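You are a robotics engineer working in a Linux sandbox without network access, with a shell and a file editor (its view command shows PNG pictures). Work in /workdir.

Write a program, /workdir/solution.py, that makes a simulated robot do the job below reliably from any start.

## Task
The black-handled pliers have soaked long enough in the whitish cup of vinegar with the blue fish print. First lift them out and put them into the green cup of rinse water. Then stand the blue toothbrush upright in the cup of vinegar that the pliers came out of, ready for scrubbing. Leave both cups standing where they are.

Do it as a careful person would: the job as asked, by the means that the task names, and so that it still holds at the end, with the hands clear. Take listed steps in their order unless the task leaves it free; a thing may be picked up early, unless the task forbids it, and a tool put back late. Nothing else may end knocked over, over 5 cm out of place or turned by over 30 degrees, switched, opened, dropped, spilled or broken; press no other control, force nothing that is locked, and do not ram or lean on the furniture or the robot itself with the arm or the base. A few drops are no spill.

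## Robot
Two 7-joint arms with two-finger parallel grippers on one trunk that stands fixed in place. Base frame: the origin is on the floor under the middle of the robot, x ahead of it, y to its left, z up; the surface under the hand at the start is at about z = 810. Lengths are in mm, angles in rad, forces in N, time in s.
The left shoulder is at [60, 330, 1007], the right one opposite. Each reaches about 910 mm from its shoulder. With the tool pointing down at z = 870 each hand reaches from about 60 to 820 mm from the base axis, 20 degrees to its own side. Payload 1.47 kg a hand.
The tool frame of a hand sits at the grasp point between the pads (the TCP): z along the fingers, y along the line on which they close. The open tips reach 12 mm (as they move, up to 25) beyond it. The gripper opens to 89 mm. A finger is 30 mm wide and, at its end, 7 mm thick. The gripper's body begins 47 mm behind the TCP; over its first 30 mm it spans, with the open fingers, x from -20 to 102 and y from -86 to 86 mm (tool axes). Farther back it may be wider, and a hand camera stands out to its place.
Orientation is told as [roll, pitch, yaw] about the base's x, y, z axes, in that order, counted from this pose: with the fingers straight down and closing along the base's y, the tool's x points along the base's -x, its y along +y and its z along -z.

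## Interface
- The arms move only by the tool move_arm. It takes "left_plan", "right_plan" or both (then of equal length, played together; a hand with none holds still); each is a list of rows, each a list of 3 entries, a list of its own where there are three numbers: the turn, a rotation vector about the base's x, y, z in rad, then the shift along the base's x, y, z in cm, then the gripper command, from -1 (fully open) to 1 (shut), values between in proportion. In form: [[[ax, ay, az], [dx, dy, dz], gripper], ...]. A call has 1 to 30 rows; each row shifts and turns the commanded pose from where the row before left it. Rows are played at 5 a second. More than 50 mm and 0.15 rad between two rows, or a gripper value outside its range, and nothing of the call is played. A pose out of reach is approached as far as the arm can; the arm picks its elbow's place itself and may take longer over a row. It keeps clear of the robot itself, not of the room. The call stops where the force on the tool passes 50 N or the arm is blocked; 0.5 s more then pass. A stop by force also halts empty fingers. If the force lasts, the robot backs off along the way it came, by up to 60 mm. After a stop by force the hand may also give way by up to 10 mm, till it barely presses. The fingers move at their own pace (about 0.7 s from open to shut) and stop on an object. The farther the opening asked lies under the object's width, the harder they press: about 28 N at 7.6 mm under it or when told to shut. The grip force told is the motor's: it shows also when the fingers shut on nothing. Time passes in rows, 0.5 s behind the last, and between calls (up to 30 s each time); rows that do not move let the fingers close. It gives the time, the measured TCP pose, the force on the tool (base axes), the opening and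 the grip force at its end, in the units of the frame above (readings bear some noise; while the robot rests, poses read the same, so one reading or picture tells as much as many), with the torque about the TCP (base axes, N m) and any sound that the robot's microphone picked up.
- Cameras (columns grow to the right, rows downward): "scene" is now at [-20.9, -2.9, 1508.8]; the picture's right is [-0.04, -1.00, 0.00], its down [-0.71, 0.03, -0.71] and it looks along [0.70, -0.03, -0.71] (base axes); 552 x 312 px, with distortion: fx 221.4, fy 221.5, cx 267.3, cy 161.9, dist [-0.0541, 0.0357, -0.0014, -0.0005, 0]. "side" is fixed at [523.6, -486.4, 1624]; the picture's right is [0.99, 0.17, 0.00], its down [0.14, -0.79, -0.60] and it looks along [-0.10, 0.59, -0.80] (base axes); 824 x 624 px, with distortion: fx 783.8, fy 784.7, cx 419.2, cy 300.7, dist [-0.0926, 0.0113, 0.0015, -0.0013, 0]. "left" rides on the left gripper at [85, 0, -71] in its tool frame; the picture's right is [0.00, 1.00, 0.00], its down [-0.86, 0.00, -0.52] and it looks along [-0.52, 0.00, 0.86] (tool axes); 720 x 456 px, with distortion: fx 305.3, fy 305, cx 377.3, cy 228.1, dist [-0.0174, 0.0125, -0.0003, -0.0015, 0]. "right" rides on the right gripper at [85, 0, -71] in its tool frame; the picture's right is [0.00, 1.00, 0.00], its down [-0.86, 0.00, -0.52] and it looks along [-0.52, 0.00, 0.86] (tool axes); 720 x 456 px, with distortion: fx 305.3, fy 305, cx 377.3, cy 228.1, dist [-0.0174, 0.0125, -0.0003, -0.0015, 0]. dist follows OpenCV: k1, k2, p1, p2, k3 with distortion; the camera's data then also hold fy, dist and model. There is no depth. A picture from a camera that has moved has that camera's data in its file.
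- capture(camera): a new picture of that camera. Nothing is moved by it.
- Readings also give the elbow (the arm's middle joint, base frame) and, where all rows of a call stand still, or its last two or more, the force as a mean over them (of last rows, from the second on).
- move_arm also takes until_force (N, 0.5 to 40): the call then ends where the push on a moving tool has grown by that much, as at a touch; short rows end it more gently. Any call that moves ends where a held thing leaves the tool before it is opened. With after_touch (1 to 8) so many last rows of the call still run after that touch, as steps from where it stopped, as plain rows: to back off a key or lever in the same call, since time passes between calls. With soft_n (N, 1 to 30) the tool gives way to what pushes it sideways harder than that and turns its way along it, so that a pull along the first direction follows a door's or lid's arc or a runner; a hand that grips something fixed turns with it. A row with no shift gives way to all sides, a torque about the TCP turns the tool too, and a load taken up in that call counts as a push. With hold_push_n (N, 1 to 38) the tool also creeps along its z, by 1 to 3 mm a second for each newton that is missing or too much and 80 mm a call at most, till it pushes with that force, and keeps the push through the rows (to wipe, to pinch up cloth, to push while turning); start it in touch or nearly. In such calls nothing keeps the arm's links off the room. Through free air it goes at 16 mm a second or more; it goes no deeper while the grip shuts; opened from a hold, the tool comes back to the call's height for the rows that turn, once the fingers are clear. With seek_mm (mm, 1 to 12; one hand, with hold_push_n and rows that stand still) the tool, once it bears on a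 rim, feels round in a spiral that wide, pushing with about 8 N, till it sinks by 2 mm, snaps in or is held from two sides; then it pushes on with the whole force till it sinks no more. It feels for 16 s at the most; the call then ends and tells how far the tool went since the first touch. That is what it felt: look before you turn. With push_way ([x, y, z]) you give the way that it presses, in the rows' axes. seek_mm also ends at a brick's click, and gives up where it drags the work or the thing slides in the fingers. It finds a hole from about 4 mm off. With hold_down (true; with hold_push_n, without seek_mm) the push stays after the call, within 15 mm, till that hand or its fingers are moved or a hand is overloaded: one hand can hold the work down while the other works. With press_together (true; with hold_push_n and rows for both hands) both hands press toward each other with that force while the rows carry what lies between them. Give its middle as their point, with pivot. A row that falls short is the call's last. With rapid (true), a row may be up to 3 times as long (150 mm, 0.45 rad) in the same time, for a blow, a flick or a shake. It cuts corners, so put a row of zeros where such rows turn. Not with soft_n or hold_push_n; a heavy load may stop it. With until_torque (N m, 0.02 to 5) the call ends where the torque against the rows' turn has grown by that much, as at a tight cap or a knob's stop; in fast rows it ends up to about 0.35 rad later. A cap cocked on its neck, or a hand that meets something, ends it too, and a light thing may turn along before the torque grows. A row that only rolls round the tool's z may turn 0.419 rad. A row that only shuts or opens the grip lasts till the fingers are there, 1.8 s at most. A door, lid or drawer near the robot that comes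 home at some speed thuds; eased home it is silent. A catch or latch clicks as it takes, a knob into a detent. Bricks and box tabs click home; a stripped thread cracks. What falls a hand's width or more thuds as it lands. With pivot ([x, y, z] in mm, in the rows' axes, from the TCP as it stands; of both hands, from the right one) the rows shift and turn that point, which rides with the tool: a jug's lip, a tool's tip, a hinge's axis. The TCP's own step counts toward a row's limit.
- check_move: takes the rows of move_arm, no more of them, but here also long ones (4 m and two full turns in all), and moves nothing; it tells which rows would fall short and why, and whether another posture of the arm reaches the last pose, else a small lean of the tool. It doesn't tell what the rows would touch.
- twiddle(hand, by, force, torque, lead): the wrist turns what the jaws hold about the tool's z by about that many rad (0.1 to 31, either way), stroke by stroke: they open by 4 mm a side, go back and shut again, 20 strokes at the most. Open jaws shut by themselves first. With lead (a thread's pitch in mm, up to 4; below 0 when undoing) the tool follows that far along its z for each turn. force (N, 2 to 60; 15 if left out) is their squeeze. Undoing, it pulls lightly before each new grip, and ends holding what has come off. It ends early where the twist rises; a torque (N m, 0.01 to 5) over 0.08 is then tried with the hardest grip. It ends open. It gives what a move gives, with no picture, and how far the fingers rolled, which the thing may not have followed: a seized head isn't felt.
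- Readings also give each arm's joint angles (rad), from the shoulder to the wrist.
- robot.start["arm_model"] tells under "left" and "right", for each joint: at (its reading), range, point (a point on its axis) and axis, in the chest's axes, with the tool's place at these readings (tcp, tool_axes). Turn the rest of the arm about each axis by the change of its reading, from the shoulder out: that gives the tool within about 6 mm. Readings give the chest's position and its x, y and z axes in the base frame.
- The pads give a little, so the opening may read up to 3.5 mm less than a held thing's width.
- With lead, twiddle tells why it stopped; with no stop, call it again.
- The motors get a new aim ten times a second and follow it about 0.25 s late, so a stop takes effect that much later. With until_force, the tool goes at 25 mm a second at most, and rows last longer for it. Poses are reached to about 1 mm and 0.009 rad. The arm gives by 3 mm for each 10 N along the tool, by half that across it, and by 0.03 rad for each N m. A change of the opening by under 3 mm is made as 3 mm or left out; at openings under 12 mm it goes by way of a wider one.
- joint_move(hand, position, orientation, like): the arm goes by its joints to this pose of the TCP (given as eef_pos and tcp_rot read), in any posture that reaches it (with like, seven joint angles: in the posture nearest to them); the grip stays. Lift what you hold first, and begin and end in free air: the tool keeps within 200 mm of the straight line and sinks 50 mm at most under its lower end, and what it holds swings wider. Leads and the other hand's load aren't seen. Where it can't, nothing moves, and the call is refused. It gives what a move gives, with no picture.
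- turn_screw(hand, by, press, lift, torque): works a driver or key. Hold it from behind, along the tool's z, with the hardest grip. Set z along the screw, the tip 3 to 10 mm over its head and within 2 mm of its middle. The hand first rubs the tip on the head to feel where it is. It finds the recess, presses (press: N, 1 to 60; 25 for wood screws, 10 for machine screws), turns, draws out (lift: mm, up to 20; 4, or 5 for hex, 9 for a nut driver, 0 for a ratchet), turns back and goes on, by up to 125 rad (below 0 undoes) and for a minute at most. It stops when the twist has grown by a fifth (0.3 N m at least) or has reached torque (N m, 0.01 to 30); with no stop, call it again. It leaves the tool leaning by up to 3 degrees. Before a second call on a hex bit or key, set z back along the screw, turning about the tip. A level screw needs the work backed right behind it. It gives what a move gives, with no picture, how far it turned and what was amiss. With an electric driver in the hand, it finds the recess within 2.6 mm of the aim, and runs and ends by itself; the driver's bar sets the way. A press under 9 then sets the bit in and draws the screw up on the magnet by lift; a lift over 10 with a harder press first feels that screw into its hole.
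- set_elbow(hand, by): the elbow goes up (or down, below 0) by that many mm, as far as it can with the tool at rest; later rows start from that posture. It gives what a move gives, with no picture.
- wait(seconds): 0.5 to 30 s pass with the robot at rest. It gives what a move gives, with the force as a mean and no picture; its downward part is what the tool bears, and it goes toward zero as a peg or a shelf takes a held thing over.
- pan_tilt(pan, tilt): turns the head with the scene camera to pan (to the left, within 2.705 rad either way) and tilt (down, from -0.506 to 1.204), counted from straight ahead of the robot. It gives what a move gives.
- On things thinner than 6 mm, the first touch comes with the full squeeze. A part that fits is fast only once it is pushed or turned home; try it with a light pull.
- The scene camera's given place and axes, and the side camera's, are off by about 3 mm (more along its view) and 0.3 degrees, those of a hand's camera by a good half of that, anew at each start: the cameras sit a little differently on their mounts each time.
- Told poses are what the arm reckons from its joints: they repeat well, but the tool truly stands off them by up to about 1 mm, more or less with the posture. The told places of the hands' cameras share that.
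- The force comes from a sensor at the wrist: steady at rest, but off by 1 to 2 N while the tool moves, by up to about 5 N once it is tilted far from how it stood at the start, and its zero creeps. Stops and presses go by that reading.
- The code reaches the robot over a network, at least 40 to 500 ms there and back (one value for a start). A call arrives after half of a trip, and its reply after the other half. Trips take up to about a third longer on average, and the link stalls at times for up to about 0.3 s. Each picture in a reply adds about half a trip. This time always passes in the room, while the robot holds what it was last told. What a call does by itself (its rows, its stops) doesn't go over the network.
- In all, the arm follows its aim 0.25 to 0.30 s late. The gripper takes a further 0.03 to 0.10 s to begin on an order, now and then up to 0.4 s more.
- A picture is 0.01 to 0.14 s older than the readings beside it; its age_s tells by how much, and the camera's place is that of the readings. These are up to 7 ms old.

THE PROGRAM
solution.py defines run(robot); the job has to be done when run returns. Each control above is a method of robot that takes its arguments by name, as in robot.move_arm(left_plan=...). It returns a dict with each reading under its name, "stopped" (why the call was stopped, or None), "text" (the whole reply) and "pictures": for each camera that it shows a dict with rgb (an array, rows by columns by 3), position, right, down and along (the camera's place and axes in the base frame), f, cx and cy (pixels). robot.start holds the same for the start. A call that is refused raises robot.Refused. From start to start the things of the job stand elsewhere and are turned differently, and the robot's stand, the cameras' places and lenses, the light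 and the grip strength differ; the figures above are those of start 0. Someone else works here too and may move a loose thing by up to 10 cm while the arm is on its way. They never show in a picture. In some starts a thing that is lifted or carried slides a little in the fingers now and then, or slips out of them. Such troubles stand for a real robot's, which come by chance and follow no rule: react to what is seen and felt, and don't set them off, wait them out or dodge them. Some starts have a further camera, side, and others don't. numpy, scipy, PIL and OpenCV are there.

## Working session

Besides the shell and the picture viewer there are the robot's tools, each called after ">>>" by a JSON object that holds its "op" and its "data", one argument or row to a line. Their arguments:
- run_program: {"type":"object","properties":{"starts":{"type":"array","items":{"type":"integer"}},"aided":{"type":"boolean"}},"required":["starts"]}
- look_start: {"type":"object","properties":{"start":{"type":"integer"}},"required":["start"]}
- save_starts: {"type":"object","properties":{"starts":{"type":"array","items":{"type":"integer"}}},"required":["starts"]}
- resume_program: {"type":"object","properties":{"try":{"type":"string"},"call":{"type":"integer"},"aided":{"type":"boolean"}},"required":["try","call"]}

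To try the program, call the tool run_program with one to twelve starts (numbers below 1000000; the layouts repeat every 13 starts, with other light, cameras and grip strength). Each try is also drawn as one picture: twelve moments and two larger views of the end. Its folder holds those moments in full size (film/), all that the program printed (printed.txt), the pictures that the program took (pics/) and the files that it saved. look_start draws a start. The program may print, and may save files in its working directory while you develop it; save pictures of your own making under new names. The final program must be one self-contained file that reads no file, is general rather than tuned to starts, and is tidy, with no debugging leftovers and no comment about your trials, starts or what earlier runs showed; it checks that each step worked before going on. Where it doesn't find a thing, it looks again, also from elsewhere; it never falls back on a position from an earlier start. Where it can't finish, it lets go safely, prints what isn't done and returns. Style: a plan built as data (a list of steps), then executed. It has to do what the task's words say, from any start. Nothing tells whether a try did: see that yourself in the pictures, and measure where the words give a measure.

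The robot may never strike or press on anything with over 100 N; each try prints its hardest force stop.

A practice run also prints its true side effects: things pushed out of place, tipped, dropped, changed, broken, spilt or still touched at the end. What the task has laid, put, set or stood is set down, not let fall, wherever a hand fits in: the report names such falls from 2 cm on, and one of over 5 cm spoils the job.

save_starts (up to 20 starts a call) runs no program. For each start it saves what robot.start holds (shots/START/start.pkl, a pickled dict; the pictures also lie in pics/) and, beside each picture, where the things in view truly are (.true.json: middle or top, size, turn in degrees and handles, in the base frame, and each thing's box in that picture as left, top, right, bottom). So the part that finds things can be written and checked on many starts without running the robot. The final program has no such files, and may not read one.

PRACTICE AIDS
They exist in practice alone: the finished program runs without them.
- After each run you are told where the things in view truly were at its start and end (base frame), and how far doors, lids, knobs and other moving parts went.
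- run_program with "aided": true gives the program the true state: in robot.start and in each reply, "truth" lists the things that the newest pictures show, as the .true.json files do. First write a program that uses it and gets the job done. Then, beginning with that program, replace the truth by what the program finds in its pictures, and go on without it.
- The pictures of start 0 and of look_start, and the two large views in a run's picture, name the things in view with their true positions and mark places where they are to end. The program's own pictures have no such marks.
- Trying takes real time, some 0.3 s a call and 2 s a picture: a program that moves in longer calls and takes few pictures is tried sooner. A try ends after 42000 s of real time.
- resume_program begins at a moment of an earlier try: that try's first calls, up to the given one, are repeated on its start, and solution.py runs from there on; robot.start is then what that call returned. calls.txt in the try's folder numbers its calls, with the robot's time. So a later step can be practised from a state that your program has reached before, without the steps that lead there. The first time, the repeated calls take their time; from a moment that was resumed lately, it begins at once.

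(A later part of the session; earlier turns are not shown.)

```bash
cd /workdir/dev; ls; cat mk.sh; wc -l part1.py part2.py; cat part2.py
```

```text
band.py
base.py
cal2.py
calib.py
carve.py
cue1.py
cue2.py
debug.py
elbow.py
ev_cup.py
ev_held.py
ev_lying.py
ev_rim.py
ev_rim2.py
exp1.py
exp2.py
fault.py
hand.py
m1.png
m2.png
m3.py
mc.py
meas.py
mk.sh
mkf.sh
mock.py
mont.py
ov.py
part1.py
part1_v1.py
part1_v2.py
part1_v3.py
part1_v4.py
part1_v5.py
part2.py
part2_v1.py
part2_v2.py
part2_v3.py
part2_v4.py
part2_v5.py
runpic.py
scores.py
sol.py
summ.py
t1a.txt
t1b.txt
test1.py
test2.py
top.py
top2.py
view.py
xgrip.py
#!/bin/bash
cd /workdir/dev; cat part1.py part2.py > sol.py
if [ "$1" = final ]; then cp sol.py ../solution.py; else cat sol.py debug.py > ../solution.py; fi
python3 -c "import sol"
  470 part1.py
  962 part2.py
 1432 total


# ---------------------------------------------------------------- poses and room for the hand

ARM_REACH = 640.0                               # shoulder to wrist
WRIST_BEHIND_TCP = 247.0
WRIST_OFFSET = 76.0
TRAVEL_HEIGHT = RIM + 95.0                      # the lowest part of a travelling hand stays over this


@dataclass(frozen=True, eq=False)
class Pose:
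    """The TCP's place. The tool tilts about its closing line, its fingers toward the heading yaw,
    and rolls about that heading."""
    place: np.ndarray
    yaw: float
    tilt: float
    roll: float = 0.0

    @property
    def angles(self):
        return np.array([self.yaw, self.tilt, self.roll])

    @property
    def axes(self):
        return Rotation.from_euler("ZXY", (self.yaw, self.roll, -self.tilt)).as_matrix() @ TOOL_DOWN

    def carry(self, points):
        return points @ self.axes.T + self.place

    def shifted(self, shift):
        return replace(self, place=self.place + shift)

    def holding(self, held):
        """The lie in the room of a thing that lies so in the tool's frame."""
        return Lie(self.carry(held.foot), self.axes @ held.axes, held.score)

    def grip_on(self, lie):
        """The lie in the tool's frame of a thing that lies so in the room."""
        return Lie((lie.foot - self.place) @ self.axes, self.axes.T @ lie.axes, lie.score)


def pose_with(tool_point, place, *angles):
    """The pose that brings a point of the tool's frame to a place."""
    return Pose(place - Pose(np.zeros(3), *angles).carry(np.asarray(tool_point, float)), *angles)


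def subdivide(poses, step, angle_step):
    """The path from the first pose through the others, in steps no longer than these."""
    path = []
    for a, b in zip(poses, poses[1:]):
        shift, twist = b.place - a.place, b.angles - a.angles
        count = max(np.linalg.norm(shift) / step, np.linalg.norm(twist) / angle_step)
        path += [Pose(a.place + k * shift, *(a.angles + k * twist)) for k in np.linspace(0, 1, int(count) + 2)[1:]]
    return path


def box_points(xs, ys, zs):
    return np.array(list(product(xs, ys, zs)), float)


def finger_points(opening):
    tip, inner = fingertip(opening), opening / 2
    ends = box_points(np.linspace(-15, 15, 7), (inner, inner + 7), tip - np.array([0.0, 5.0]))
    sides = box_points((-15, 15), (inner, inner + 7, inner + 13), tip - np.arange(10.0, 60.0, 4.0))
    one = np.vstack([ends, sides])
    return np.vstack([one, one * (1, -1, 1)])


def body_points(opening):
    """Points on the gripper's links and body, the camera and the wrist, in the tool's frame."""
    tip, elbow = fingertip(opening), 57.0 + 0.33 * opening
    links = [box_points((-8, 8), (-y, y), (z,)) for y, z in
             ((elbow, tip - 72), (elbow - 8, tip - 90), ((elbow + opening / 2 + 18) / 2, tip - 58))]
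    ring = heading(np.arange(16) * np.pi / 8)
    boxy = np.sign(ring) * np.sqrt(np.abs(ring))
    body = [boxy * (np.interp(-z, (47, 150), (27, 37)), 52, 0) + z * UP for z in np.linspace(-47, -150, 6)]
    wrist = [ring * (48 if z > -190 else 40) + z * UP for z in np.linspace(-165, -290, 6)]
    camera = box_points((72, 90, 108), (-17, 17), (-65, -82, -99))
    back = box_points((-58,), (-22, 0, 22), (-83, -120))
    return np.vstack(links + body + wrist + [camera, back])


def gap_to_cup(points, xy, hollow=False):
    """Each point's distance from the cup at xy; from its wall alone if hollow."""
    outside = np.linalg.norm(points[:, :2] - xy, axis=1) - np.interp(points[:, 2], (TABLE, RIM), (31.5, RIM_RADIUS))
    above = np.maximum(points[:, 2] - RIM, 0)
    return np.hypot(outside if hollow else np.maximum(outside, 0), above) - 1.3


def spine(shape, lie):
    """Points that stand for the whole of a long thing."""
    return np.vstack([lie.at(np.linspace(0, shape.length, 12)[:, None]), lie.carry(shape.balls[::3, :3])])


# ---------------------------------------------------------------- the arms


class Setback(Exception):
    """A step did not work out; the plan goes back and tries again."""


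class Arm:
    def __init__(self, robot, side, readings):
        self.robot, self.side, self.readings = robot, side, readings
        self.sign = 1 if side == "left" else -1
        self.shoulder = np.array([60.0, 330.0 * self.sign, 1007.0])
        self.command = -1.0
        self.yaw = 0.0                          # counted on through full turns of the wrist
        self.camera_shift = measure_camera_shift(View(robot.start["pictures"][side], self.opening), self.opening)

    def reading(self, name):
        return self.readings[f"{self.side}_{name}"]

    @property
    def opening(self):
        return float(self.reading("width"))

    @property
    def measured_axes(self):
        return Rotation.from_euler("xyz", self.reading("tcp_rot")).as_matrix() @ TOOL_DOWN

    @property
    def pose(self):
        _, y, z = self.measured_axes.T
        yaw = self.yaw + wrap(azimuth(y) - np.pi / 2 - self.yaw)
        tilt = np.arctan2(z @ heading(yaw), z @ np.cross(y, heading(yaw)))
        return Pose(np.array(self.reading("eef_pos"), float), yaw, tilt, np.arcsin(y[2]))

    def yaws(self, angle):
        """The yaws of this heading that the wrist's range may allow."""
        return [yaw for yaw in wrap(angle) + 2 * np.pi * np.arange(-1, 2) if -1.0 < self.sign * yaw < 6.0]

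    def stretch(self, pose):
        """The least distance from shoulder to wrist with which the arm can take this pose."""
        z = pose.axes[:, 2]
        offset = pose.place - WRIST_BEHIND_TCP * z - self.shoulder
        return float(np.hypot(offset @ z, np.linalg.norm(np.cross(offset, z)) - WRIST_OFFSET))

    def wrist_points(self, pose):
        """The underside of the wrist joint, which bulges out beside the tool's axis."""
        z = pose.axes[:, 2]
        bulge = unit(np.cross(np.cross(UP, pose.place - self.shoulder), z))
        middle = pose.place - WRIST_BEHIND_TCP * z + WRIST_OFFSET * bulge
        return middle + np.vstack([58.0 * SPOKES[::15] - 20.0 * UP, -60.0 * UP])

    def rows(self, path):
        """The rows of move_arm that lead from the present pose along the path."""
        rows, place, axes = [], self.pose.place, self.measured_axes
        for pose in path:
            twist, shift = Rotation.from_matrix(pose.axes @ axes.T).as_rotvec(), (pose.place - place) / 10
            rows.append([twist.tolist(), shift.tolist(), self.command])
            place, axes = pose.place, pose.axes
        return rows

    def play(self, rows, **options):
        try:
            reply = self.robot.move_arm(**{f"{self.side}_plan": rows}, **options)
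        except self.robot.Refused as refusal:
            raise Setback(f"the {self.side} arm refused a move: {refusal}") from refusal
        self.readings.update(reply)
        return reply["stopped"]

    def can_follow(self, poses):
        rows = self.rows(subdivide([self.pose] + poses, 400.0, 0.6))
        try:
            return "short" not in self.robot.check_move(**{f"{self.side}_plan": rows})["text"]
        except self.robot.Refused:
            return False

    def move(self, poses, step=45.0, angle_step=0.125, until_force=None):
        """Go through the poses. Tells whether a touch ended the move early."""
        options = {"until_force": until_force} if until_force else {}
        while poses:
            path = subdivide([self.pose] + poses, step, angle_step)
            part, poses = path[:30], path[30:]
            stopped = self.play(self.rows(part), **options)
            self.yaw = self.yaw_reached(part, stopped)
            if stopped and until_force and "as much as was asked" in stopped:
                return True
            if stopped:
                raise Setback(f"the {self.side} arm was stopped: {stopped}")
            miss = Rotation.from_matrix(part[-1].axes @ self.measured_axes.T).magnitude()
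            if np.linalg.norm(self.pose.place - part[-1].place) > 8.0 or miss > 0.08:
                raise Setback(f"the {self.side} arm fell short of its pose")
        return False

    def yaw_reached(self, path, stopped):
        """The yaw, counted on through full turns, at which a move along the path ended."""
        if not stopped:
            return path[-1].yaw
        now = self.pose
        return min(path, key=lambda pose: abs(wrap(pose.yaw - now.yaw))
                   + np.linalg.norm(pose.place - now.place) / 500).yaw

    def grip(self, *openings):
        """Bring the fingers to each of these openings in turn."""
        commands = [float(np.clip(1 - 2 * opening / FULL_OPENING, -1, 1)) for opening in openings]
        self.command = commands[-1]
        self.play([[[0, 0, 0], [0, 0, 0], command] for command in commands])

    def open_to(self, opening):
        if abs(self.opening - opening) > 1.5:
            self.grip(opening)

    def view(self, reply):
        return View(reply["pictures"][self.side], self.opening, self.camera_shift)

    def look(self):
        return self.view(self.robot.capture(camera=self.side))

    def pose_to_see(self, target, back, height, swing=0.0):
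        """A pose whose camera, on the far side of the hand, sees the target clear of the fingers."""
        way = azimuth(target - self.shoulder) + swing
        yaw = min(self.yaws(way + np.pi), key=lambda yaw: abs(yaw - self.sign * np.pi))
        tilt = -np.arctan2(back, height) - 26 * DEG
        return pose_with(CAMERA_IN_TOOL, target - back * heading(way) + height * UP, yaw, tilt)

    def rest_pose(self):
        return Pose(np.array([260.0, 480.0 * self.sign, 1200.0]), self.sign * 2.6, -0.3)


# ---------------------------------------------------------------- grasps and ways into a cup

LEAN = 8 * DEG                                  # at which a thing is let go in a cup, all but touching the rim
WORKING_OPENING = 26.0
HELD_WIDTHS = (2.5, 22.0)                       # the fingers hold something where they stop between these

Hold = namedtuple("Hold", "point way")          # in the thing's frame; way runs along it, away from the camera
Grasp = namedtuple("Grasp", "arm yaw tilt holds side")      # of the holds, the one farthest toward side is meant


@dataclass(frozen=True)
class Manner:
    """How a thing is handled."""
    holds: list                                 # near its top, so that the fingers stay out of the cup
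    table_tilts: tuple                          # the hand's tilts in degrees for taking it off the table, best first
    shifting_holds: list                        # for moving it over the table
    dangles: bool                               # whether its weight may swing it in the fingers
    foot_offset: float                          # how far off the middle of the cup's floor its foot is set


def handle_holds(z, slope, end=1):
    """Holds on either handle of the pliers, at this distance from their nose."""
    y = np.interp(z, HANDLE_Z, HANDLE_Y)
    return [Hold(np.array([0.0, y * side, z]), end * unit(np.array([0.0, slope * side, 1.0]))) for side in (1, -1)]


MANNERS = {
    PLIERS: Manner(holds=handle_holds(150.0, -0.17),
                   table_tilts=(-8, -15, -22),
                   shifting_holds=[*handle_holds(120.0, 0.1), *handle_holds(120.0, 0.1, -1), Hold(20.0 * UP, -UP)],
                   dangles=True, foot_offset=4.0),
    BRUSH: Manner(holds=[Hold(162.0 * UP, UP)],
                  table_tilts=(-15, -22, -30, -8, -38, -45),
                  shifting_holds=[Hold(z * UP, UP if z > 60 else -UP) for z in (162, 130, 100, 70, 50, 20)],
                  dangles=False, foot_offset=14.0),
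}


def stands(lie):
    return lie.along[2] > 0.7


def hold_on(lie, grasp):
    """The point by which the thing is taken, and its way there, in the room."""
    hold = max(grasp.holds, key=lambda hold: lie.axes @ hold.point @ grasp.side)
    return Hold(lie.carry(hold.point), lie.axes @ hold.way)


def least_rise(pose, xy, way=UP):
    """How far along this way from the pose the fingers must stay to open and shut clear of the cup."""
    points = pose.carry(np.vstack([finger_points(opening) for opening in (7.0, 16.0, WORKING_OPENING)]))
    rise = 40.0
    while rise > -12.0 and gap_to_cup(points + (rise - 0.5) * way, xy, hollow=True).min() > 2.0:
        rise -= 0.5
    return rise


def grasp_pose(lie, grasp, xy=None):
    """Where the hand takes the thing: just over the rim of the cup at xy, or with the fingertips on the table."""
    point, way = hold_on(lie, grasp)
    if xy is None:
        corner = (PAD_HALF_WIDTH * np.clip(grasp.tilt / (8 * DEG), -1, 1), 0, fingertip(8.0))
        yaw = grasp.yaw + wrap(azimuth(way) - grasp.yaw)
        return pose_with(corner, np.append(point[:2], TABLE + 0.8), yaw, grasp.tilt)
    angles = grasp.yaw, grasp.tilt, -np.arctan2(way @ heading(grasp.yaw + np.pi / 2), way[2])
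    slant = way @ Pose(point, *angles).axes[:, 0]
    pose = pose_with((-9.0 * slant, 0, fingertip(8.0)), point, *angles)
    return pose.shifted(least_rise(pose, xy, way) * way)


def descent(pose):
    return [pose.shifted(rise * UP) for rise in (60.0, 30.0, 0.0)]


def hanging(held, foot, yaw, lean=np.zeros(3)):
    """The pose in which the held thing has its foot at this place and leans this way, by the vector's length."""
    tilt = np.arctan2(-held.along[0], -held.along[2]) - lean @ heading(yaw)
    roll = np.arcsin(held.along[1]) - lean @ heading(yaw + np.pi / 2)
    return pose_with(held.foot, foot, yaw, tilt, roll)


def way_into_cup(shape, held, xy, yaw):
    """The poses over the cup, just within it, with the foot on its floor, and leaning toward the nearest rim."""
    manner, entry = MANNERS[shape], np.append(xy, RIM + 25.0)
    upright = hanging(held, entry, yaw)
    face = upright.holding(held).axes[:, 0]
    ahead = face * np.sign(face @ upright.axes[:, 2] + 1e-9)
    foot, lean = np.append(xy, CUP_FLOOR) + manner.foot_offset * ahead, LEAN * ahead
    over = upright if manner.dangles else hanging(held, entry, yaw, lean)
    return [over, over.shifted(-55.0 * UP), over.shifted(foot - entry), hanging(held, foot, yaw, lean)]


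def way_over_table(lie, pose, goal):
    """The poses by which a lying thing, grasped in this pose, goes just over the table to the goal."""
    yaw = pose.yaw + wrap(azimuth(goal.along) - azimuth(lie.along))
    end = pose_with(pose.grip_on(lie).foot, goal.foot, yaw, pose.tilt, pose.roll)
< truncated lines 379-693 >
...* UP)
            points = goal.carry(outline)
            free = np.any([view.sample(view.cues["bare"], points) > 0.5 for view in views], axis=0)
            own = np.linalg.norm(points[:, None] - spine(shape, lie), axis=2).min(axis=1) < 14.0
            if (free | own).mean() > 0.96 and self.grasps(shape, goal, cup, 12.0):
                yield goal

    def shifting_grasps(self, shape, goal):
        """The grasps by which the lying thing could be shifted to the goal, the best first, each with its way on."""
        lie, found = self.lies[shape], []

        def gap(lie):
            return min(gap_to_cup(spine(shape, lie), xy).min() for xy in [*self.cups.values(), *self.other_cups])

        for hold in MANNERS[shape].shifting_holds:
            for cost, grasp in self.grasp_choices(lie, [hold], (-10, 0, -20, -30, 12, -45, 24)):
                pose = self.pose_of(lie, grasp)
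                way = way_over_table(lie, pose, goal)
                path = subdivide(way[:2], 20.0, 0.15)
                cost += self.strain(grasp.arm, shape, descent(pose) + path + descent(way[-1]))
                held = pose.grip_on(lie)
                if cost < np.inf and all(gap(step.holding(held)) > min(gap(lie) - 1.5, 14.0) for step in path):
                    found.append((cost + abs(hold.point[2] - shape.length / 2) / 100, grasp, way))
        return [(grasp, onward) for _, grasp, onward in sorted(found, key=itemgetter(0))]

    # ---- the steps of a transfer

    def reach_over(self, shape, choices):
        """Bring an open hand over the thing for the first of these grasps that the arm can follow through."""
        lie = self.lies[shape]
        for grasp, onward in choices:
            self.take_arm(grasp.arm)
            self.arm.open_to(FULL_OPENING if stands(lie) else WORKING_OPENING)
            route = self.route_to(self.arm, descent(self.pose_of(lie, grasp)) + onward)
            if route:
                self.grasp = grasp
                self.tried.append((grasp, lie))
                self.travel(self.arm, route)
                return True
        return False

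    def make_room(self, shape, cup):
        """Shift a lying thing a little, to where the hand fits round its proper hold."""
        middle = self.lies[shape].at(shape.length / 2)
        views = list(islice(self.views_of(middle, HIGH_STATIONS), 2))
        for goal in islice(self.better_lies(shape, cup, views), 40):
            if self.reach_over(shape, self.shifting_grasps(shape, goal)[:3]):
                break
        else:
            raise Setback(f"there is no way to shift the {shape.name}")
        self.take(shape)
        self.cramped = False
        *over, down = way_over_table(self.lies.pop(shape), self.arm.pose, goal)
        if self.arm.move(over, step=5.0, angle_step=0.04, until_force=5.0):
            raise Setback(f"the {shape.name} met something on its way")
        self.arm.move([down], step=2.0, until_force=3.0)
        self.release(shape)

    def approach(self, shape, cup):
        self.cramped = not self.reach_over(shape, self.grasps(shape, self.lies[shape], cup)[:16])
        if self.cramped:
            raise Setback(f"no grasp of the {shape.name} is in reach")

    def aim(self, shape, tolerance, may_be_hidden=False):
        """Look again and give the grasp's pose; the thing must still be within tolerance of where it was."""
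        before = self.pose_of(self.lies[shape], self.grasp)
        if not self.see_again(shape, self.arm.look()) and not may_be_hidden:
            raise Setback(f"the {shape.name} did not show under the hand")
        pose = self.pose_of(self.lies[shape], self.grasp)
        if np.linalg.norm(pose.place - before.place) > tolerance or abs(pose.yaw - before.yaw) > tolerance * DEG:
            raise Setback(f"the place of the {shape.name} has changed")
        return pose

    def feel_through(self, shape, poses, force):
        """Bring the empty fingers slowly through the poses; they must meet nothing."""
        if self.arm.move(poses, step=5.0, until_force=force):
            raise Setback(f"the hand met something beside the {shape.name}")

    def reach_into_cup(self, shape, pose):
        arm = self.arm
        self.feel_through(shape, [pose.shifted(45.0 * UP), pose.shifted(32.0 * UP)], 4.0)
        pose = self.aim(shape, 10.0)
        way = hold_on(self.lies[shape], self.grasp).way
        arm.grip(WORKING_OPENING)
        self.feel_through(shape, [pose.shifted(28.0 * way), pose], 3.0)
        moved = self.see_cup(self.cup_of(shape), arm.look())
        if moved is not None and moved > 6.0:
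            raise Setback(f"the place of the {shape.name} has changed")

    def reach_to_table(self, shape, pose):
        arm = self.arm
        self.feel_through(shape, [pose.shifted(40.0 * UP), pose.shifted(22.0 * UP)], 4.0)
        pose = self.aim(shape, 10.0, may_be_hidden=self.cramped)
        self.feel_through(shape, [pose.shifted(18.0 * UP), pose.shifted(12.0 * UP)], 4.0)
        if arm.move([pose.shifted(-3.0 * UP)], step=1.5, until_force=3.0):
            touch = arm.pose.place[2] - pose.place[2]
            if touch > 2.0:
                raise Setback(f"the fingers met something beside the {shape.name}")
            pose = pose.shifted((touch + 0.4) * UP)
        arm.move([pose])
        self.aim(shape, 7.0, may_be_hidden=self.cramped)

    def take(self, shape):
        """Lower the fingers round the thing, looking on the way, and shut them softly."""
        pose = self.aim(shape, 25.0)
        reach = self.reach_into_cup if stands(self.lies[shape]) else self.reach_to_table
        reach(shape, pose)
        self.arm.grip(19.0, 15.5, 12.2, 0.0)
        self.load, self.held = shape, self.arm.pose.grip_on(self.lies[shape])
        self.origin, self.stumbles = self.cup_of(shape), 0
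        self.way_back = [self.arm.pose.shifted(60.0 * UP), self.arm.pose]
        self.check_load()

    def check_load(self):
        low, high = HELD_WIDTHS
        if not low < self.arm.opening < high:
            name = self.load.name
            self.load = None
            raise Setback(f"the fingers do not hold the {name}")

    def see_load(self):
        """Look how the thing lies in the fingers now. Gives the picture."""
        self.check_load()
        pose, view = self.arm.pose, self.arm.look()
        lie = find_held(self.load, [view], pose.holding(self.held), pose.carry(20.0 * UP), pose.axes[:, 1])
        if lie.score > SEEN:
            self.held = pose.grip_on(lie)
        return view

    def lift(self, shape):
        way = self.lift_poses(shape, self.lies.pop(shape), self.arm.pose)
        self.way_back = way[::-1] + [self.arm.pose]
        self.arm.move(way[:1], step=6.0, angle_step=0.04)
        self.arm.move(way[1:], step=18.0, angle_step=0.06)
        self.see_load()

    def watch(self, cup):
        """Have the idle hand's camera look at the cup from its own side."""
        arm, target = self.idle_arm, np.append(self.cups[cup], RIM)
        swing = wrap(-arm.sign * 62 * DEG - azimuth(target - arm.shoulder))
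        poses = [arm.pose_to_see(target, back, 330.0, swing) for back in (400.0, 480.0)]
        self.go_to_first(arm, [pose for pose in poses if np.linalg.norm(pose.place - self.arm.pose.place) > 260.0])

    def carry(self, shape, cup):
        """Bring the thing, foot down, over the cup."""
        for _, yaw in self.entries(self.arm, shape, self.held, cup)[:10]:
            route = self.route_to(self.arm, way_into_cup(shape, self.held, self.cups[cup], yaw))
            if route:
                self.entry_yaw = yaw
                self.travel(self.arm, route)
                return
        raise Setback(f"the {cup} cup is out of reach with the {shape.name}")

    def aim_into(self, shape, cup):
        """Look at the load and the cup. Gives the way into the cup as they are now."""
        moved = self.see_cup(cup, self.see_load())
        if moved is None:
            moved = self.see_cup(cup, self.idle_arm.look())
        if moved is None:
            self.watch(cup)
            moved = self.see_cup(cup, self.idle_arm.look())
        if moved is None or moved > 25.0:
            raise Setback(f"the {cup} cup is not where it was")
        return way_into_cup(shape, self.held, self.cups[cup], self.entry_yaw)

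    def lower(self, shape, cup):
        """Lower the thing into the cup till its foot stands."""
        arm = self.arm
        for _ in range(4):
            over, within, *_ = self.aim_into(shape, cup)
            if np.linalg.norm(arm.pose.holding(self.held).foot - over.holding(self.held).foot) < 5.0:
                break
            arm.move([over], step=15.0, angle_step=0.05)
        if arm.move([over, within], step=5.0, until_force=4.0):
            raise Setback(f"the {shape.name} met the rim")
        *_, down, leaning = self.aim_into(shape, cup)
        if arm.move([down.shifted(35.0 * UP)], step=5.0, angle_step=0.05, until_force=4.0):
            raise Setback(f"the {shape.name} met the cup's wall")
        self.check_load()
        rise = max(least_rise(pose, self.cups[cup]) for pose in (down, leaning))
        if rise > 18.0:
            raise Setback(f"the grip on the {shape.name} is too low for the cup")
        if not arm.move([down.shifted(max(rise, 10.0) * UP)], step=4.0, until_force=3.0):
            arm.move([down.shifted(rise * UP)], step=1.0, until_force=2.5)
        rise = arm.pose.place[2] - down.place[2]
        if rise > 18.0:
            raise Setback(f"the {shape.name} stuck over the cup's floor")
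        arm.move([leaning.shifted((rise + 0.5) * UP)], step=4.0, angle_step=0.03, until_force=4.0)

    def release(self, shape):
        arm = self.arm
        self.check_load()
        self.lies[shape] = arm.pose.holding(self.held)
        arm.grip(arm.opening + 4.0, arm.opening + 8.0, WORKING_OPENING)
        self.load = None
        pose = arm.pose
        back = pose.shifted(-30.0 * pose.axes[:, 2] + 15.0 * UP)
        arm.move([back, self.travel_pose(arm, back)], step=20.0)

    def check_stands(self, shape, cup):
        """See from above that the thing stands in the cup."""
        if not self.look_into(shape, cup, 3):
            self.lies.pop(shape, None)
            raise Setback(f"the {shape.name} did not show in the {cup} cup")

    def clear_hands(self):
        for arm in self.arms:
            self.rest(arm)

    # ---- setbacks

    def rise_clear(self):
        """Get the working hand up and clear; it keeps what it holds, and opens if it holds nothing."""
        arm = self.arm
        if not HELD_WIDTHS[0] < arm.opening < HELD_WIDTHS[1]:
            self.load = None
        if not self.load and arm.command > 0.9:
            arm.grip(min(arm.opening + 24.0, FULL_OPENING))
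        pose = arm.pose
        top = self.travel_pose(arm, pose)
        while arm.stretch(top) > ARM_REACH and top.place[2] > pose.place[2] + 10.0:
            top = top.shifted(-10.0 * UP)
        arm.move([top], step=20.0)

    def put_back(self):
        """Set the load down where it was taken."""
        shape, arm = self.load, self.arm
        if self.origin:
            self.carry(shape, self.origin)
            self.lower(shape, self.origin)
        else:
            if not self.go_to_first(arm, self.way_back[:1]):
                raise Setback(f"there is no way back for the {shape.name}")
            arm.move(self.way_back[1:], step=5.0, until_force=6.0)
        self.release(shape)

    def recover(self):
        """Make ready for another try: with the same grip at first, then with a new one."""
        self.rise_clear()
        self.stumbles += 1
        if self.load and self.stumbles > 2:
            self.cramped = True
            self.put_back()

    def give_up(self):
        """Set down what is held and take the hands clear."""
        for _ in range(3):
            with suppress(Setback):
                self.rise_clear()
                if self.load:
                    self.put_back()
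                self.clear_hands()
                return


# ---------------------------------------------------------------- the plan

# A step runs if it is needed. After a setback the plan goes on at the step named for an empty or a holding hand.
Step = namedtuple("Step", "words action arguments needed tries again_empty again_holding")


def always(job):
    return True


def transfer_steps(shape, cup):
    """The steps that bring a thing into a cup, each with the steps to go back to after a setback."""
    name = shape.name
    find, carry = f"find the {name}", f"carry the {name} over the {cup} cup"

    def not_there(job):
        return job.cup_of(shape) != cup

    def cramped(job):
        return job.cramped and not job.cup_of(shape)

    steps = [
        (find, Job.find, (shape,), always, 3),
        (f"make room round the {name}", Job.make_room, (shape, cup), cramped, 5),
        (f"reach over the {name}", Job.approach, (shape, cup), not_there, 6),
        (f"grasp the {name}", Job.take, (shape,), not_there, 8),
        (f"lift the {name}", Job.lift, (shape,), not_there, 8),
        (carry, Job.carry, (shape, cup), not_there, 10),
        (f"lower the {name} into the {cup} cup", Job.lower, (shape, cup), not_there, 8),
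        (f"let go of the {name}", Job.release, (shape,), lambda job: job.load is shape, 4),
        (f"check the {name} in the {cup} cup", Job.check_stands, (shape, cup), always, 4),
    ]
    return [Step(*step, again_empty=find, again_holding=carry) for step in steps]


def build_plan():
    survey, clear = "find the cups", "take the hands clear"
    pliers, brush = transfer_steps(PLIERS, "rinse"), transfer_steps(BRUSH, "vinegar")
    return [Step(survey, Job.survey, (), always, 3, survey, survey),
            *pliers,
            *brush,
            pliers[-1]._replace(words="check the pliers once more"),
            Step(clear, Job.clear_hands, (), always, 3, clear, clear)]


def execute(plan, job):
    """Work through the plan. Gives the steps that are left undone."""
    position = {step.words: index for index, step in enumerate(plan)}
    setbacks = Counter()
    index = 0
    while index < len(plan):
        step = plan[index]
        try:
            if step.needed(job):
                step.action(job, *step.arguments)
            index += 1
        except Setback as setback:
            print(f"{step.words}: {setback}")
            setbacks[index] += 1
            with suppress(Setback):
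                job.recover()
            if setbacks[index] >= step.tries:
                return plan[index:]
            index = position[step.again_holding if job.load else step.again_empty]
    return []


def run(robot):
    job = Job(robot)
    undone = execute(build_plan(), job)
    if undone:
        job.give_up()
        print("Not done: " + "; ".join(step.words for step in undone))
    else:
        print("The pliers are in the rinse cup and the toothbrush stands in the vinegar cup.")
```

```bash
cd /workdir/dev; cat part1.py
```

```text
"""Move the pliers from the vinegar cup to the rinse cup, then stand the blue toothbrush in the vinegar.

The hands' cameras find the cups by their rims, and the pliers and the toothbrush by fitting their outlines.
build_plan() lists the steps; execute() works through them and goes back where one did not work out.
Lengths are in mm, angles in rad, and places in the robot's base frame unless a name says otherwise.
"""
from collections import Counter, namedtuple
from contextlib import suppress
from dataclasses import dataclass, replace
from itertools import chain, islice, product
from operator import itemgetter

import cv2
import numpy as np
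from scipy.ndimage import map_coordinates
from scipy.optimize import least_squares, minimize
from scipy.spatial.transform import Rotation

DEG = np.pi / 180
UP = np.array([0.0, 0.0, 1.0])

# ---------------------------------------------------------------- the things and the robot

TABLE = 810.0
WORK_AREA = (220.0, 960.0, -560.0, 600.0)       # x from, x to, y from, y to
RIM = TABLE + 134.0
CUP_FLOOR = TABLE + 4.0
RIM_RADIUS = 44.6                               # to the middle of the rim
FLOOR_RADIUS = 28.0

TOOL_DOWN = np.diag([-1.0, 1.0, -1.0])          # the tool's axes at roll = pitch = yaw = 0
CAMERA_IN_TOOL = np.array([85.0, 0.0, -71.0])
CAMERA_AXES_IN_TOOL = np.array([[0.0, 1.0, 0.0], [-0.856, 0.0, -0.517], [-0.517, 0.0, 0.856]])
FULL_OPENING = 88.8
PAD_HALF_WIDTH = 15.0


@dataclass(frozen=True, eq=False)
class Shape:
    """A long thing, drawn as rows of balls: z runs from its foot to its top, y across its width."""
    name: str
    length: float
    half_width: float
    cue: str                                    # the colour by which it is told
    balls: np.ndarray                           # x, y, z, radius
    flanks: np.ndarray                          # points beside it, where that colour is absent
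    vague: np.ndarray                           # balls over parts that may or may not show that colour


def ball_row(zs, ys, radii, count):
    """Evenly spaced balls along a line that is given by its y and radius at a few z."""
    z = np.linspace(zs[0], zs[-1], count)
    return np.c_[np.zeros(count), np.interp(z, zs, ys), z, np.interp(z, zs, radii)]


def make_shape(name, length, half_width, cue, rows, vague=np.zeros((0, 4))):
    balls = np.vstack(rows)
    beside = np.outer(balls[:, 3] + 5.0, [0, 1, 0])
    flanks = np.vstack([balls[:, :3] + beside, balls[:, :3] - beside])
    return Shape(name, length, half_width, cue, balls, flanks, vague)


HANDLE_Z = (85, 95, 106, 117, 127, 137, 147, 158.3)
HANDLE_Y = np.array([13.8, 20.0, 25.7, 28.5, 29.1, 28.5, 26.8, 24.9])
PLIERS = make_shape("pliers", 162.0, 33.0, "black",
                    [ball_row(HANDLE_Z, side * HANDLE_Y, np.linspace(4.9, 4.5, 8), 24) for side in (1, -1)],
                    vague=ball_row((20, 70), (0, 0), (5, 10), 8))
BRUSH = make_shape("toothbrush", 188.0, 7.5, "blue",
                   [ball_row((29.5, 62, 80, 92), [0] * 4, (7.2, 7.4, 6.5, 5.2), 18)])

Cup = namedtuple("Cup", "xy green score")


@dataclass(frozen=True, eq=False)
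class Lie:
    """How a long thing lies: its foot, its axes (columns), and how well that fits the pictures."""
    foot: np.ndarray
    axes: np.ndarray
    score: float = 0.0

    @property
    def along(self):
        return self.axes[:, 2]

    def at(self, distance):
        return self.foot + distance * self.along

    def carry(self, points):
        return points @ self.axes.T + self.foot


def unit(vector):
    return vector / np.linalg.norm(vector, axis=-1, keepdims=True)


def heading(angle):
    return np.stack([np.cos(angle), np.sin(angle), np.zeros_like(angle)], axis=-1)


def azimuth(vector):
    return float(np.arctan2(vector[1], vector[0]))


def wrap(angle):
    return (angle + np.pi) % (2 * np.pi) - np.pi


def turn(vector):
    return Rotation.from_rotvec(vector).as_matrix()


def axes_from(along, across):
    """Right-handed axes with z along and y as near to across as can be."""
    z = unit(along)
    x = unit(np.cross(across, z))
    return np.stack([x, np.cross(z, x), z], axis=-1)


def fingertip(opening):
    """How far the fingertips reach beyond the TCP: they swing on 55 mm links."""
    return np.sqrt(55.0 ** 2 - (opening / 2 - 8.9) ** 2) - 30.0


# ---------------------------------------------------------------- pictures


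class View:
    """A picture from a hand's camera, with the fingers left out."""

    def __init__(self, picture, opening, camera_shift=np.zeros(3)):
        self.axes = np.array([picture["right"], picture["down"], picture["along"]], float)
        self.place = np.array(picture["position"], float) + camera_shift @ self.axes
        self.focal = np.array([picture["f"], picture.get("fy", picture["f"])], float)
        self.middle = np.array([picture["cx"], picture["cy"]], float)
        self.dist = np.array(picture.get("dist", np.zeros(5)), float)
        rgb = cv2.GaussianBlur(np.asarray(picture["rgb"], np.float32), (0, 0), 0.7)
        self.free = np.ones(rgb.shape[:2], np.float32)
        self.blank_fingers(opening, camera_shift)
        self.rgb = rgb / self.white_of(rgb[self.free > 0][::7])
        red, green, blue = np.moveaxis(self.rgb, 2, 0)
        total = red + green + blue + 0.15
        self.grey, level = self.rgb.mean(axis=2), self.rgb.max(axis=2)
        self.tone = self.grey + 1.5 * np.maximum(green - red, 0.0)      # both cups' rims are bright in this
        ground = cv2.morphologyEx(cv2.GaussianBlur(level, (0, 0), 2.0), cv2.MORPH_CLOSE, np.ones((41, 41), np.uint8))
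        self.telling = {"black": self.free * (ground > 0.45), "blue": self.free}
        self.cues = {
            "black": np.clip((0.70 - level / (ground + 1e-3)) / 0.16, 0, 1),
            "blue": np.clip(((blue - (red + green) / 2) / total - 0.045) / 0.07, 0, 1),
            "green": np.clip((np.minimum(green - red, 3 * (green - blue) + 0.12) / total - 0.015) / 0.025, 0, 1),
            "bare": (cv2.medianBlur(self.rgb.min(axis=2), 5) > 0.77) * self.free,
        }

    @staticmethod
    def white_of(pixels):
        """The colour of the bright, plain parts of a picture, by which light and cast are evened out."""
        level = pixels.mean(axis=1)
        low, high = np.percentile(level, [60, 97])
        return np.median(pixels[(level >= low) & (level <= high)], axis=0) + 1e-3

    def blank_fingers(self, opening, camera_shift):
        tip, inner = fingertip(opening), opening / 2
        pad = [(inner, tip), (inner + 7, tip), (inner + 7, tip - 50), (inner, tip - 50)]
        finger = [(inner + 6, tip - 3), (inner + 13, tip - 13), (inner + 14, tip - 50), (inner + 6, tip - 56)]
        links = [(inner + 4, tip - 39), (inner + 16, tip - 39), (inner + 50, tip - 70), (inner + 30, -60), (12, -50)]
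        hidden = np.zeros(self.free.shape, np.uint8)
        for side, (half, outline) in product((1, -1), ((PAD_HALF_WIDTH, pad), (10.0, finger), (12.0, links))):
            corners = np.array([(x, side * y, z) for x in (-half, half) for y, z in outline])
            pixels = self.project_from_tool(corners, camera_shift)
            cv2.fillConvexPoly(hidden, cv2.convexHull(pixels.astype(np.int32)), 1)
        self.free[cv2.dilate(hidden, cv2.getStructuringElement(cv2.MORPH_ELLIPSE, (11, 11))) > 0] = 0

    def lens(self, points):
        xy = np.clip(points[..., :2] / np.maximum(points[..., 2:], 1e-3), -2.0, 2.0)
        x, y = xy[..., 0], xy[..., 1]
        k1, k2, p1, p2, k3 = self.dist
        r2 = x * x + y * y
        bent = xy * (1 + r2 * (k1 + r2 * (k2 + r2 * k3)))[..., None]
        bent += np.stack([2 * p1 * x * y + p2 * (r2 + 2 * x * x), p1 * (r2 + 2 * y * y) + 2 * p2 * x * y], axis=-1)
        return bent * self.focal + self.middle

    def project(self, points):
        return self.lens((points - self.place) @ self.axes.T)

    def project_from_tool(self, points, camera_shift):
        return self.lens((points - CAMERA_IN_TOOL) @ CAMERA_AXES_IN_TOOL.T - camera_shift)

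    def pixels_per_mm(self, points):
        return self.focal[0] / np.maximum((points - self.place) @ self.axes[2], 20.0)

    def sample(self, image, points):
        """The image's values at these points of the room; zero outside the picture."""
        pixels = self.project(points)
        return map_coordinates(image, [pixels[..., 1], pixels[..., 0]], order=1)

    def shows(self, points):
        return self.sample(self.free, points) > 0.99


def simplex_search(cost, start, size):
    simplex = start + np.vstack([np.zeros(len(start)), size * np.eye(len(start))])
    return minimize(cost, start, method="Nelder-Mead", options={"initial_simplex": simplex, "xatol": 0.03}).x


def measure_camera_shift(view, opening):
    """How far, in its own axes, the camera sits off its told place: found from the edges of the dark fingers."""
    tip, inner = fingertip(opening), opening / 2
    edge = [((-13.5, inner, tip - back), (-1, 0, 0)) for back in np.linspace(6, 40, 14)]
    edge += [((x, inner, tip - 2.0), (0, 0, 1)) for x in np.linspace(-9, 11, 10)]
    edge += [((13.5, inner + y, tip), (0.7, 0, 0.7)) for y in np.linspace(3, 7, 6)]
    points, outward = (np.vstack([part, np.multiply(part, (1, -1, 1))]) for part in zip(*edge))
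    shift = np.zeros(3)
    for blur, gap in ((3.0, 2.5), (0.7, 0.8)):
        grey = cv2.GaussianBlur(np.minimum(view.grey, 0.55), (0, 0), blur)

        def cost(shift):
            pixels = view.project_from_tool(np.stack([points + gap * outward, points - gap * outward]), shift)
            outside, inside = map_coordinates(grey, [pixels[..., 1], pixels[..., 0]], order=1)
            return (inside - outside).mean() + 1e-4 * shift @ shift

        shift = simplex_search(cost, shift, 1.0)
    return shift


def plane_grid(area, height, step):
    x, y = np.meshgrid(np.arange(area[0], area[1], step), np.arange(area[2], area[3], step), indexing="ij")
    return np.stack([x, y, np.full_like(x, height)], axis=-1)


def area_around(xy, reach):
    return xy[0] - reach, xy[0] + reach, xy[1] - reach, xy[1] + reach


def peaks(image, least, spacing, count):
    """The indices of the highest peaks of an image."""
    top = (image >= cv2.dilate(image, np.ones((spacing, spacing), np.uint8))) & (image > least)
    return sorted(zip(*np.nonzero(top)), key=lambda index: -image[index])[:count]


# ---------------------------------------------------------------- finding the cups

SPOKES = heading(np.linspace(0, 2 * np.pi, 90, endpoint=False))


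def ring_votes(view, grid, step):
    """For each place of the grid, how well the picture's edges run round it at the rim's radius."""
    blur = max(0.5, 0.4 * step * float(np.median(view.pixels_per_mm(grid[::8, ::8]))))
    flat = view.sample(cv2.GaussianBlur(view.tone, (0, 0), min(blur, 3.0)), grid)
    shown = cv2.erode(view.shows(grid).astype(np.float32), np.ones((3, 3), np.uint8))
    dx, dy = np.gradient(flat)
    weight = shown / (dx * dx + dy * dy + 0.012 ** 2)
    half = int(RIM_RADIUS / step) + 4
    x, y = np.mgrid[-half:half + 1, -half:half + 1] * step
    band = np.exp(-0.5 * ((np.hypot(x, y) - RIM_RADIUS) / 2.0) ** 2)
    band /= band.sum()
    angle = 2 * np.arctan2(y, x)
    pairs = (((dx * dx - dy * dy) * weight, band * np.cos(angle)), (2 * dx * dy * weight, band * np.sin(angle)))
    return sum(cv2.filter2D(image.astype(np.float32), -1, kernel, borderType=cv2.BORDER_CONSTANT)
               for image, kernel in pairs)


def fit_rim(view, xy):
    """The cup whose rim, a thin bright ring, lies near xy; None if too little of one shows."""
    scale = float(view.pixels_per_mm(np.append(xy, RIM)))
    tone = cv2.GaussianBlur(view.tone, (0, 0), max(0.4, 0.7 * scale))
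    gap = max(3.5, 2.4 / scale)
    shown = view.shows(np.append(xy, RIM) + RIM_RADIUS * SPOKES)
    if shown.mean() < 0.45:
        return None

    def ridge(x):
        radii = RIM_RADIUS + x[2] + np.array([-gap, 0, gap])
        inside, ring, outside = view.sample(tone, np.append(x[:2], RIM) + radii[:, None, None] * SPOKES[shown])
        return np.tanh((ring - inside) / 0.08), np.tanh((ring - outside) / 0.08)

    def cost(x):
        inner, outer = ridge(x)
        return 0.01 * x[2] ** 2 - (inner + outer).mean()

    best = simplex_search(cost, np.append(xy, 0.0), 1.5)
    inner, outer = ridge(best)
    brim = np.append(best[:2], RIM) + (RIM_RADIUS - np.array([0.0, 3.0, 6.0]))[:, None, None] * SPOKES[shown]
    green = float(view.sample(view.cues["green"], brim).mean()) > 0.35
    return Cup(best[:2], green, float((inner + outer).mean() / 2))


def apart(xy, others):
    """Whether a cup at xy is none of the cups at these other places."""
    return all(np.linalg.norm(xy - other) > 70.0 for other in others)


def find_cups(view, area):
    """The cups that stand in the area, the clearest first."""
    step = 1.5
    grid = plane_grid(np.array(area) + 55.0 * np.array([-1, 1, -1, 1]), RIM, step)
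    votes = ring_votes(view, grid, step)
    cups = [fit_rim(view, grid[index][:2]) for index in peaks(votes, 0.2, 9, 8)]
    found = []
    for cup in sorted((cup for cup in cups if cup and cup.score > 0.42), key=lambda cup: -cup.score):
        if apart(cup.xy, [other.xy for other in found]):
            found.append(cup)
    return found


# ---------------------------------------------------------------- finding the pliers and the toothbrush


def best_guesses(shape, views, feet, axes, count):
    """Of many guessed lies, the few that show the thing's colour on it and not beside it."""
    scores = np.zeros(len(feet))
    for view in views:
        blur = max(0.5, 1.5 * float(view.pixels_per_mm(feet.mean(axis=0) + 100 * axes[:, :, 2].mean(axis=0))))
        cue = cv2.GaussianBlur(view.cues[shape.cue] * view.telling[shape.cue], (0, 0), min(blur, 5.0))
        for points, weight in ((shape.balls[::2, :3], 1.0), (shape.flanks[::2], -0.7)):
            scores += weight * view.sample(cue, np.einsum("nij,kj->nki", axes, points) + feet[:, None]).mean(axis=1)
    chosen = []
    for index in np.argsort(-scores)[:200]:
        guess = Lie(feet[index], axes[index])
        if all(np.abs(guess.carry(shape.balls[:, :3]) - other.carry(shape.balls[:, :3])).max() > 12
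               for other in chosen):
            chosen.append(guess)
        if len(chosen) == count:
            break
    return chosen


def outline_depth(shape, lie, view, pixels):
    """How deep, in mm, each pixel lies within the thing's outline in the picture; negative outside."""
    centres = lie.carry(shape.balls[:, :3])
    offsets = (pixels[:, None, :] - view.project(centres)).astype(np.float32)
    distances = np.sqrt((offsets * offsets).sum(axis=2)) / view.pixels_per_mm(centres)
    return (shape.balls[:, 3] - distances).max(axis=1)


def pixels_near(shape, lie, view, margin):
    """A sample of the pixels on and round the thing, and how much of its colour each shows."""
    near = np.zeros(view.free.shape, np.uint8)
    for balls, extra, value in ((shape.balls, margin, 1), (shape.vague, 0.0, 0)):
        centres = lie.carry(balls[:, :3])
        for pixel, radius in zip(view.project(centres), (balls[:, 3] + extra) * view.pixels_per_mm(centres)):
            cv2.circle(near, (int(pixel[0]), int(pixel[1])), int(radius) + 1, value, -1)
    rows, columns = np.nonzero(near * view.telling[shape.cue])
    keep = np.random.default_rng(0).permutation(len(rows))[:1200]
    return np.c_[columns[keep], rows[keep]].astype(float), view.cues[shape.cue][rows[keep], columns[keep]]


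def fit_outline(shape, views, lie_of, spread, extra=None):
    """Lay the thing's outline over its colour. lie_of maps offsets, of about this spread, to a lie."""
    spread = np.array(spread, float)
    x = np.zeros(len(spread))
    for margin, softness in ((10.0, 1.8), (5.0, 0.7)):
        samples = [(view, *pixels_near(shape, lie_of(x * spread), view, margin)) for view in views]

        def drawn(lie):
            return [0.5 + 0.5 * np.tanh(outline_depth(shape, lie, view, pixels) / (2 * softness))
                    for view, pixels, _ in samples]

        def misfit(x):
            lie = lie_of(x * spread)
            parts = [(picture - cue) * 12 / np.sqrt(len(cue) + 1) for picture, (_, _, cue) in zip(drawn(lie), samples)]
            return np.concatenate(parts + [0.25 * x] + ([extra(lie)] if extra else []))

        def slopes(x):
            here = misfit(x)
            return np.stack([(misfit(x + step) - here) / 0.01 for step in 0.01 * np.eye(len(x))], axis=1)

        x = least_squares(misfit, x, slopes, max_nfev=15, ftol=1e-3).x
    lie = lie_of(x * spread)
    scores = []
    for picture, (view, _, cue) in zip(drawn(lie), samples):
        shown = view.sample(view.telling[shape.cue], lie.carry(shape.balls[:, :3])).mean()
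        overlap = np.minimum(picture, cue).sum() / (np.maximum(picture, cue).sum() + 1e-6)
        scores.append(overlap * min(1.0, shown / 0.6))
    return replace(lie, score=float(min(scores)))


def nudged(lie, pivot, shift, twist):
    """The lie, turned about the pivot and shifted."""
    rotation = turn(twist)
    return Lie(pivot + shift + rotation @ (lie.foot - pivot), rotation @ lie.axes)


def best_of(lies, enough=0.74):
    """The lie with the highest score; the search ends at one that is good enough."""
    best = Lie(np.zeros(3), np.eye(3))
    for lie in lies:
        best = max(best, lie, key=lambda lie: lie.score)
        if best.score > enough:
            break
    return best


def find_in_cup(shape, views, xy, expected=()):
    """The best lie of the thing standing on its foot in the cup at xy."""
    floor = np.append(xy, CUP_FLOOR)
    feet = np.vstack([np.zeros(3), 21.0 * heading(np.arange(8) * np.pi / 4)])
    mouths = plane_grid((-40, 41, -40, 41), RIM - CUP_FLOOR, 5.0).reshape(-1, 3)
    spins = heading(np.arange(12) * np.pi / 12) if shape is PLIERS else heading(np.zeros(1))
    foot, mouth, spin = (array[index.ravel()] for array, index in
                         zip((feet, mouths, spins), np.indices((len(feet), len(mouths), len(spins)))))
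    sides = np.array([mouth + side * shape.half_width * spin for side in (1, -1)])
    widest = np.linalg.norm(sides[..., :2], axis=2).max(axis=0)
    leans = (widest < RIM_RADIUS + 3) & (widest > RIM_RADIUS - 8)
    guesses = best_guesses(shape, views, floor + foot[leans], axes_from((mouth - foot)[leans], spin[leans]), 3)

    def standing(lie):
        mouth = lie.at((RIM - lie.foot[2]) / max(lie.along[2], 0.3))
        astray = np.linalg.norm([lie.foot[:2] - xy, mouth[:2] - xy], axis=1) - (FLOOR_RADIUS, RIM_RADIUS)
        return np.append(np.maximum(astray, 0.0), lie.foot[2] - CUP_FLOOR) / 4

    return best_of(fit_outline(shape, views, lambda x, guess=guess: nudged(guess, guess.at(120), x[:3], x[3:]),
                               [6, 6, 6, 0.12, 0.12, 0.2], standing) for guess in chain(expected, guesses))


def lying(middle, angle, distance):
    """The flat lie with this heading that has the point at this distance from its foot at middle."""
    along = heading(angle)
    return Lie(middle - distance * along, axes_from(along, np.cross(UP, along)))


def neck_contrast(view, lie):
    """How clearly a pale strip, the toothbrush's neck, runs on from the blue grip."""
    line = lie.at(np.arange(104.0, 176.0, 3.0)[:, None])
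    middle, left, right = (view.sample(view.rgb[..., 2], line + y * lie.axes[:, 1]) for y in (0, 8.5, -8.5))
    shown = view.shows(line)
    return float(np.median((middle - np.maximum(left, right))[shown])) if shown.sum() > 5 else 0.0


def shows_bands(view, lie):
    """Whether both of the pliers' orange bands show where the handles begin."""
    patch = plane_grid((72, 90, 0, 24), 0.0, 1.5).reshape(-1, 3)[:, ::-1]
    orange = view.rgb[..., 0] - view.rgb[..., 2]
    return all(view.sample(orange, lie.carry(patch * (1, side, 1))).max() > 0.25 for side in (1, -1))


def find_lying(shape, view, area):
    """The best lie of the thing flat on the table within the area."""
    step, height = 2.5, TABLE + 5.0
    centre = float(shape.balls[:, 2].mean())
    grid = plane_grid(np.array(area) + 60.0 * np.array([-1, 1, -1, 1]), height, step)
    cue = cv2.GaussianBlur(view.sample(view.cues[shape.cue] * view.telling[shape.cue], grid), (0, 0), 0.7)
    angles = np.arange(0, 2 * np.pi, np.pi / 24)
    votes = []
    for angle in angles:
        kernel = np.zeros((49, 49), np.float32)
        for points, weight in ((shape.balls[:, :3], 1.0), (shape.flanks, -1.0)):
            cells = np.round(lying(np.zeros(3), angle, centre).carry(points)[:, :2] / step).astype(int) + 24
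            np.add.at(kernel, tuple(cells.T), weight / len(points))
        votes.append(cv2.filter2D(cue, -1, kernel, borderType=cv2.BORDER_CONSTANT))
    votes = np.array(votes)
    lies = []
    for index in peaks(votes.max(axis=0), 0.3, 15, 4):
        angle = angles[votes[:, index[0], index[1]].argmax()]
        ends = [fit_outline(shape, [view],
                            lambda x, way=way: lying(grid[index] + (x[0], x[1], 0), way + x[2], centre), [12, 12, 0.2])
                for way in (angle, angle + np.pi)]
        if shape is BRUSH:
            lies.append(max(ends, key=lambda lie: lie.score + neck_contrast(view, lie)))
        else:
            lies += [lie for lie in ends if shows_bands(view, lie)]
    return best_of(lies, 1.0)


def find_held(shape, views, expected, pivot, closing):
    """The best lie of a thing in the fingers, which may have slid, or swung about the closing line."""
    tries = [nudged(expected, pivot, np.zeros(3), swing * DEG * closing) for swing in range(-90, 91, 3)]
    feet, axes = np.array([lie.foot for lie in tries]), np.array([lie.axes for lie in tries])
    guesses = best_guesses(shape, views, feet, axes, 1)
    frame = axes_from(expected.along, closing)
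    return best_of(fit_outline(shape, views, lambda x, guess=guess: nudged(guess, pivot, frame @ x[:3], frame @ x[3:]),
                               [0.7, 0.3, 1.5, 0.008, 0.2, 0.04]) for guess in [expected] + guesses)
```

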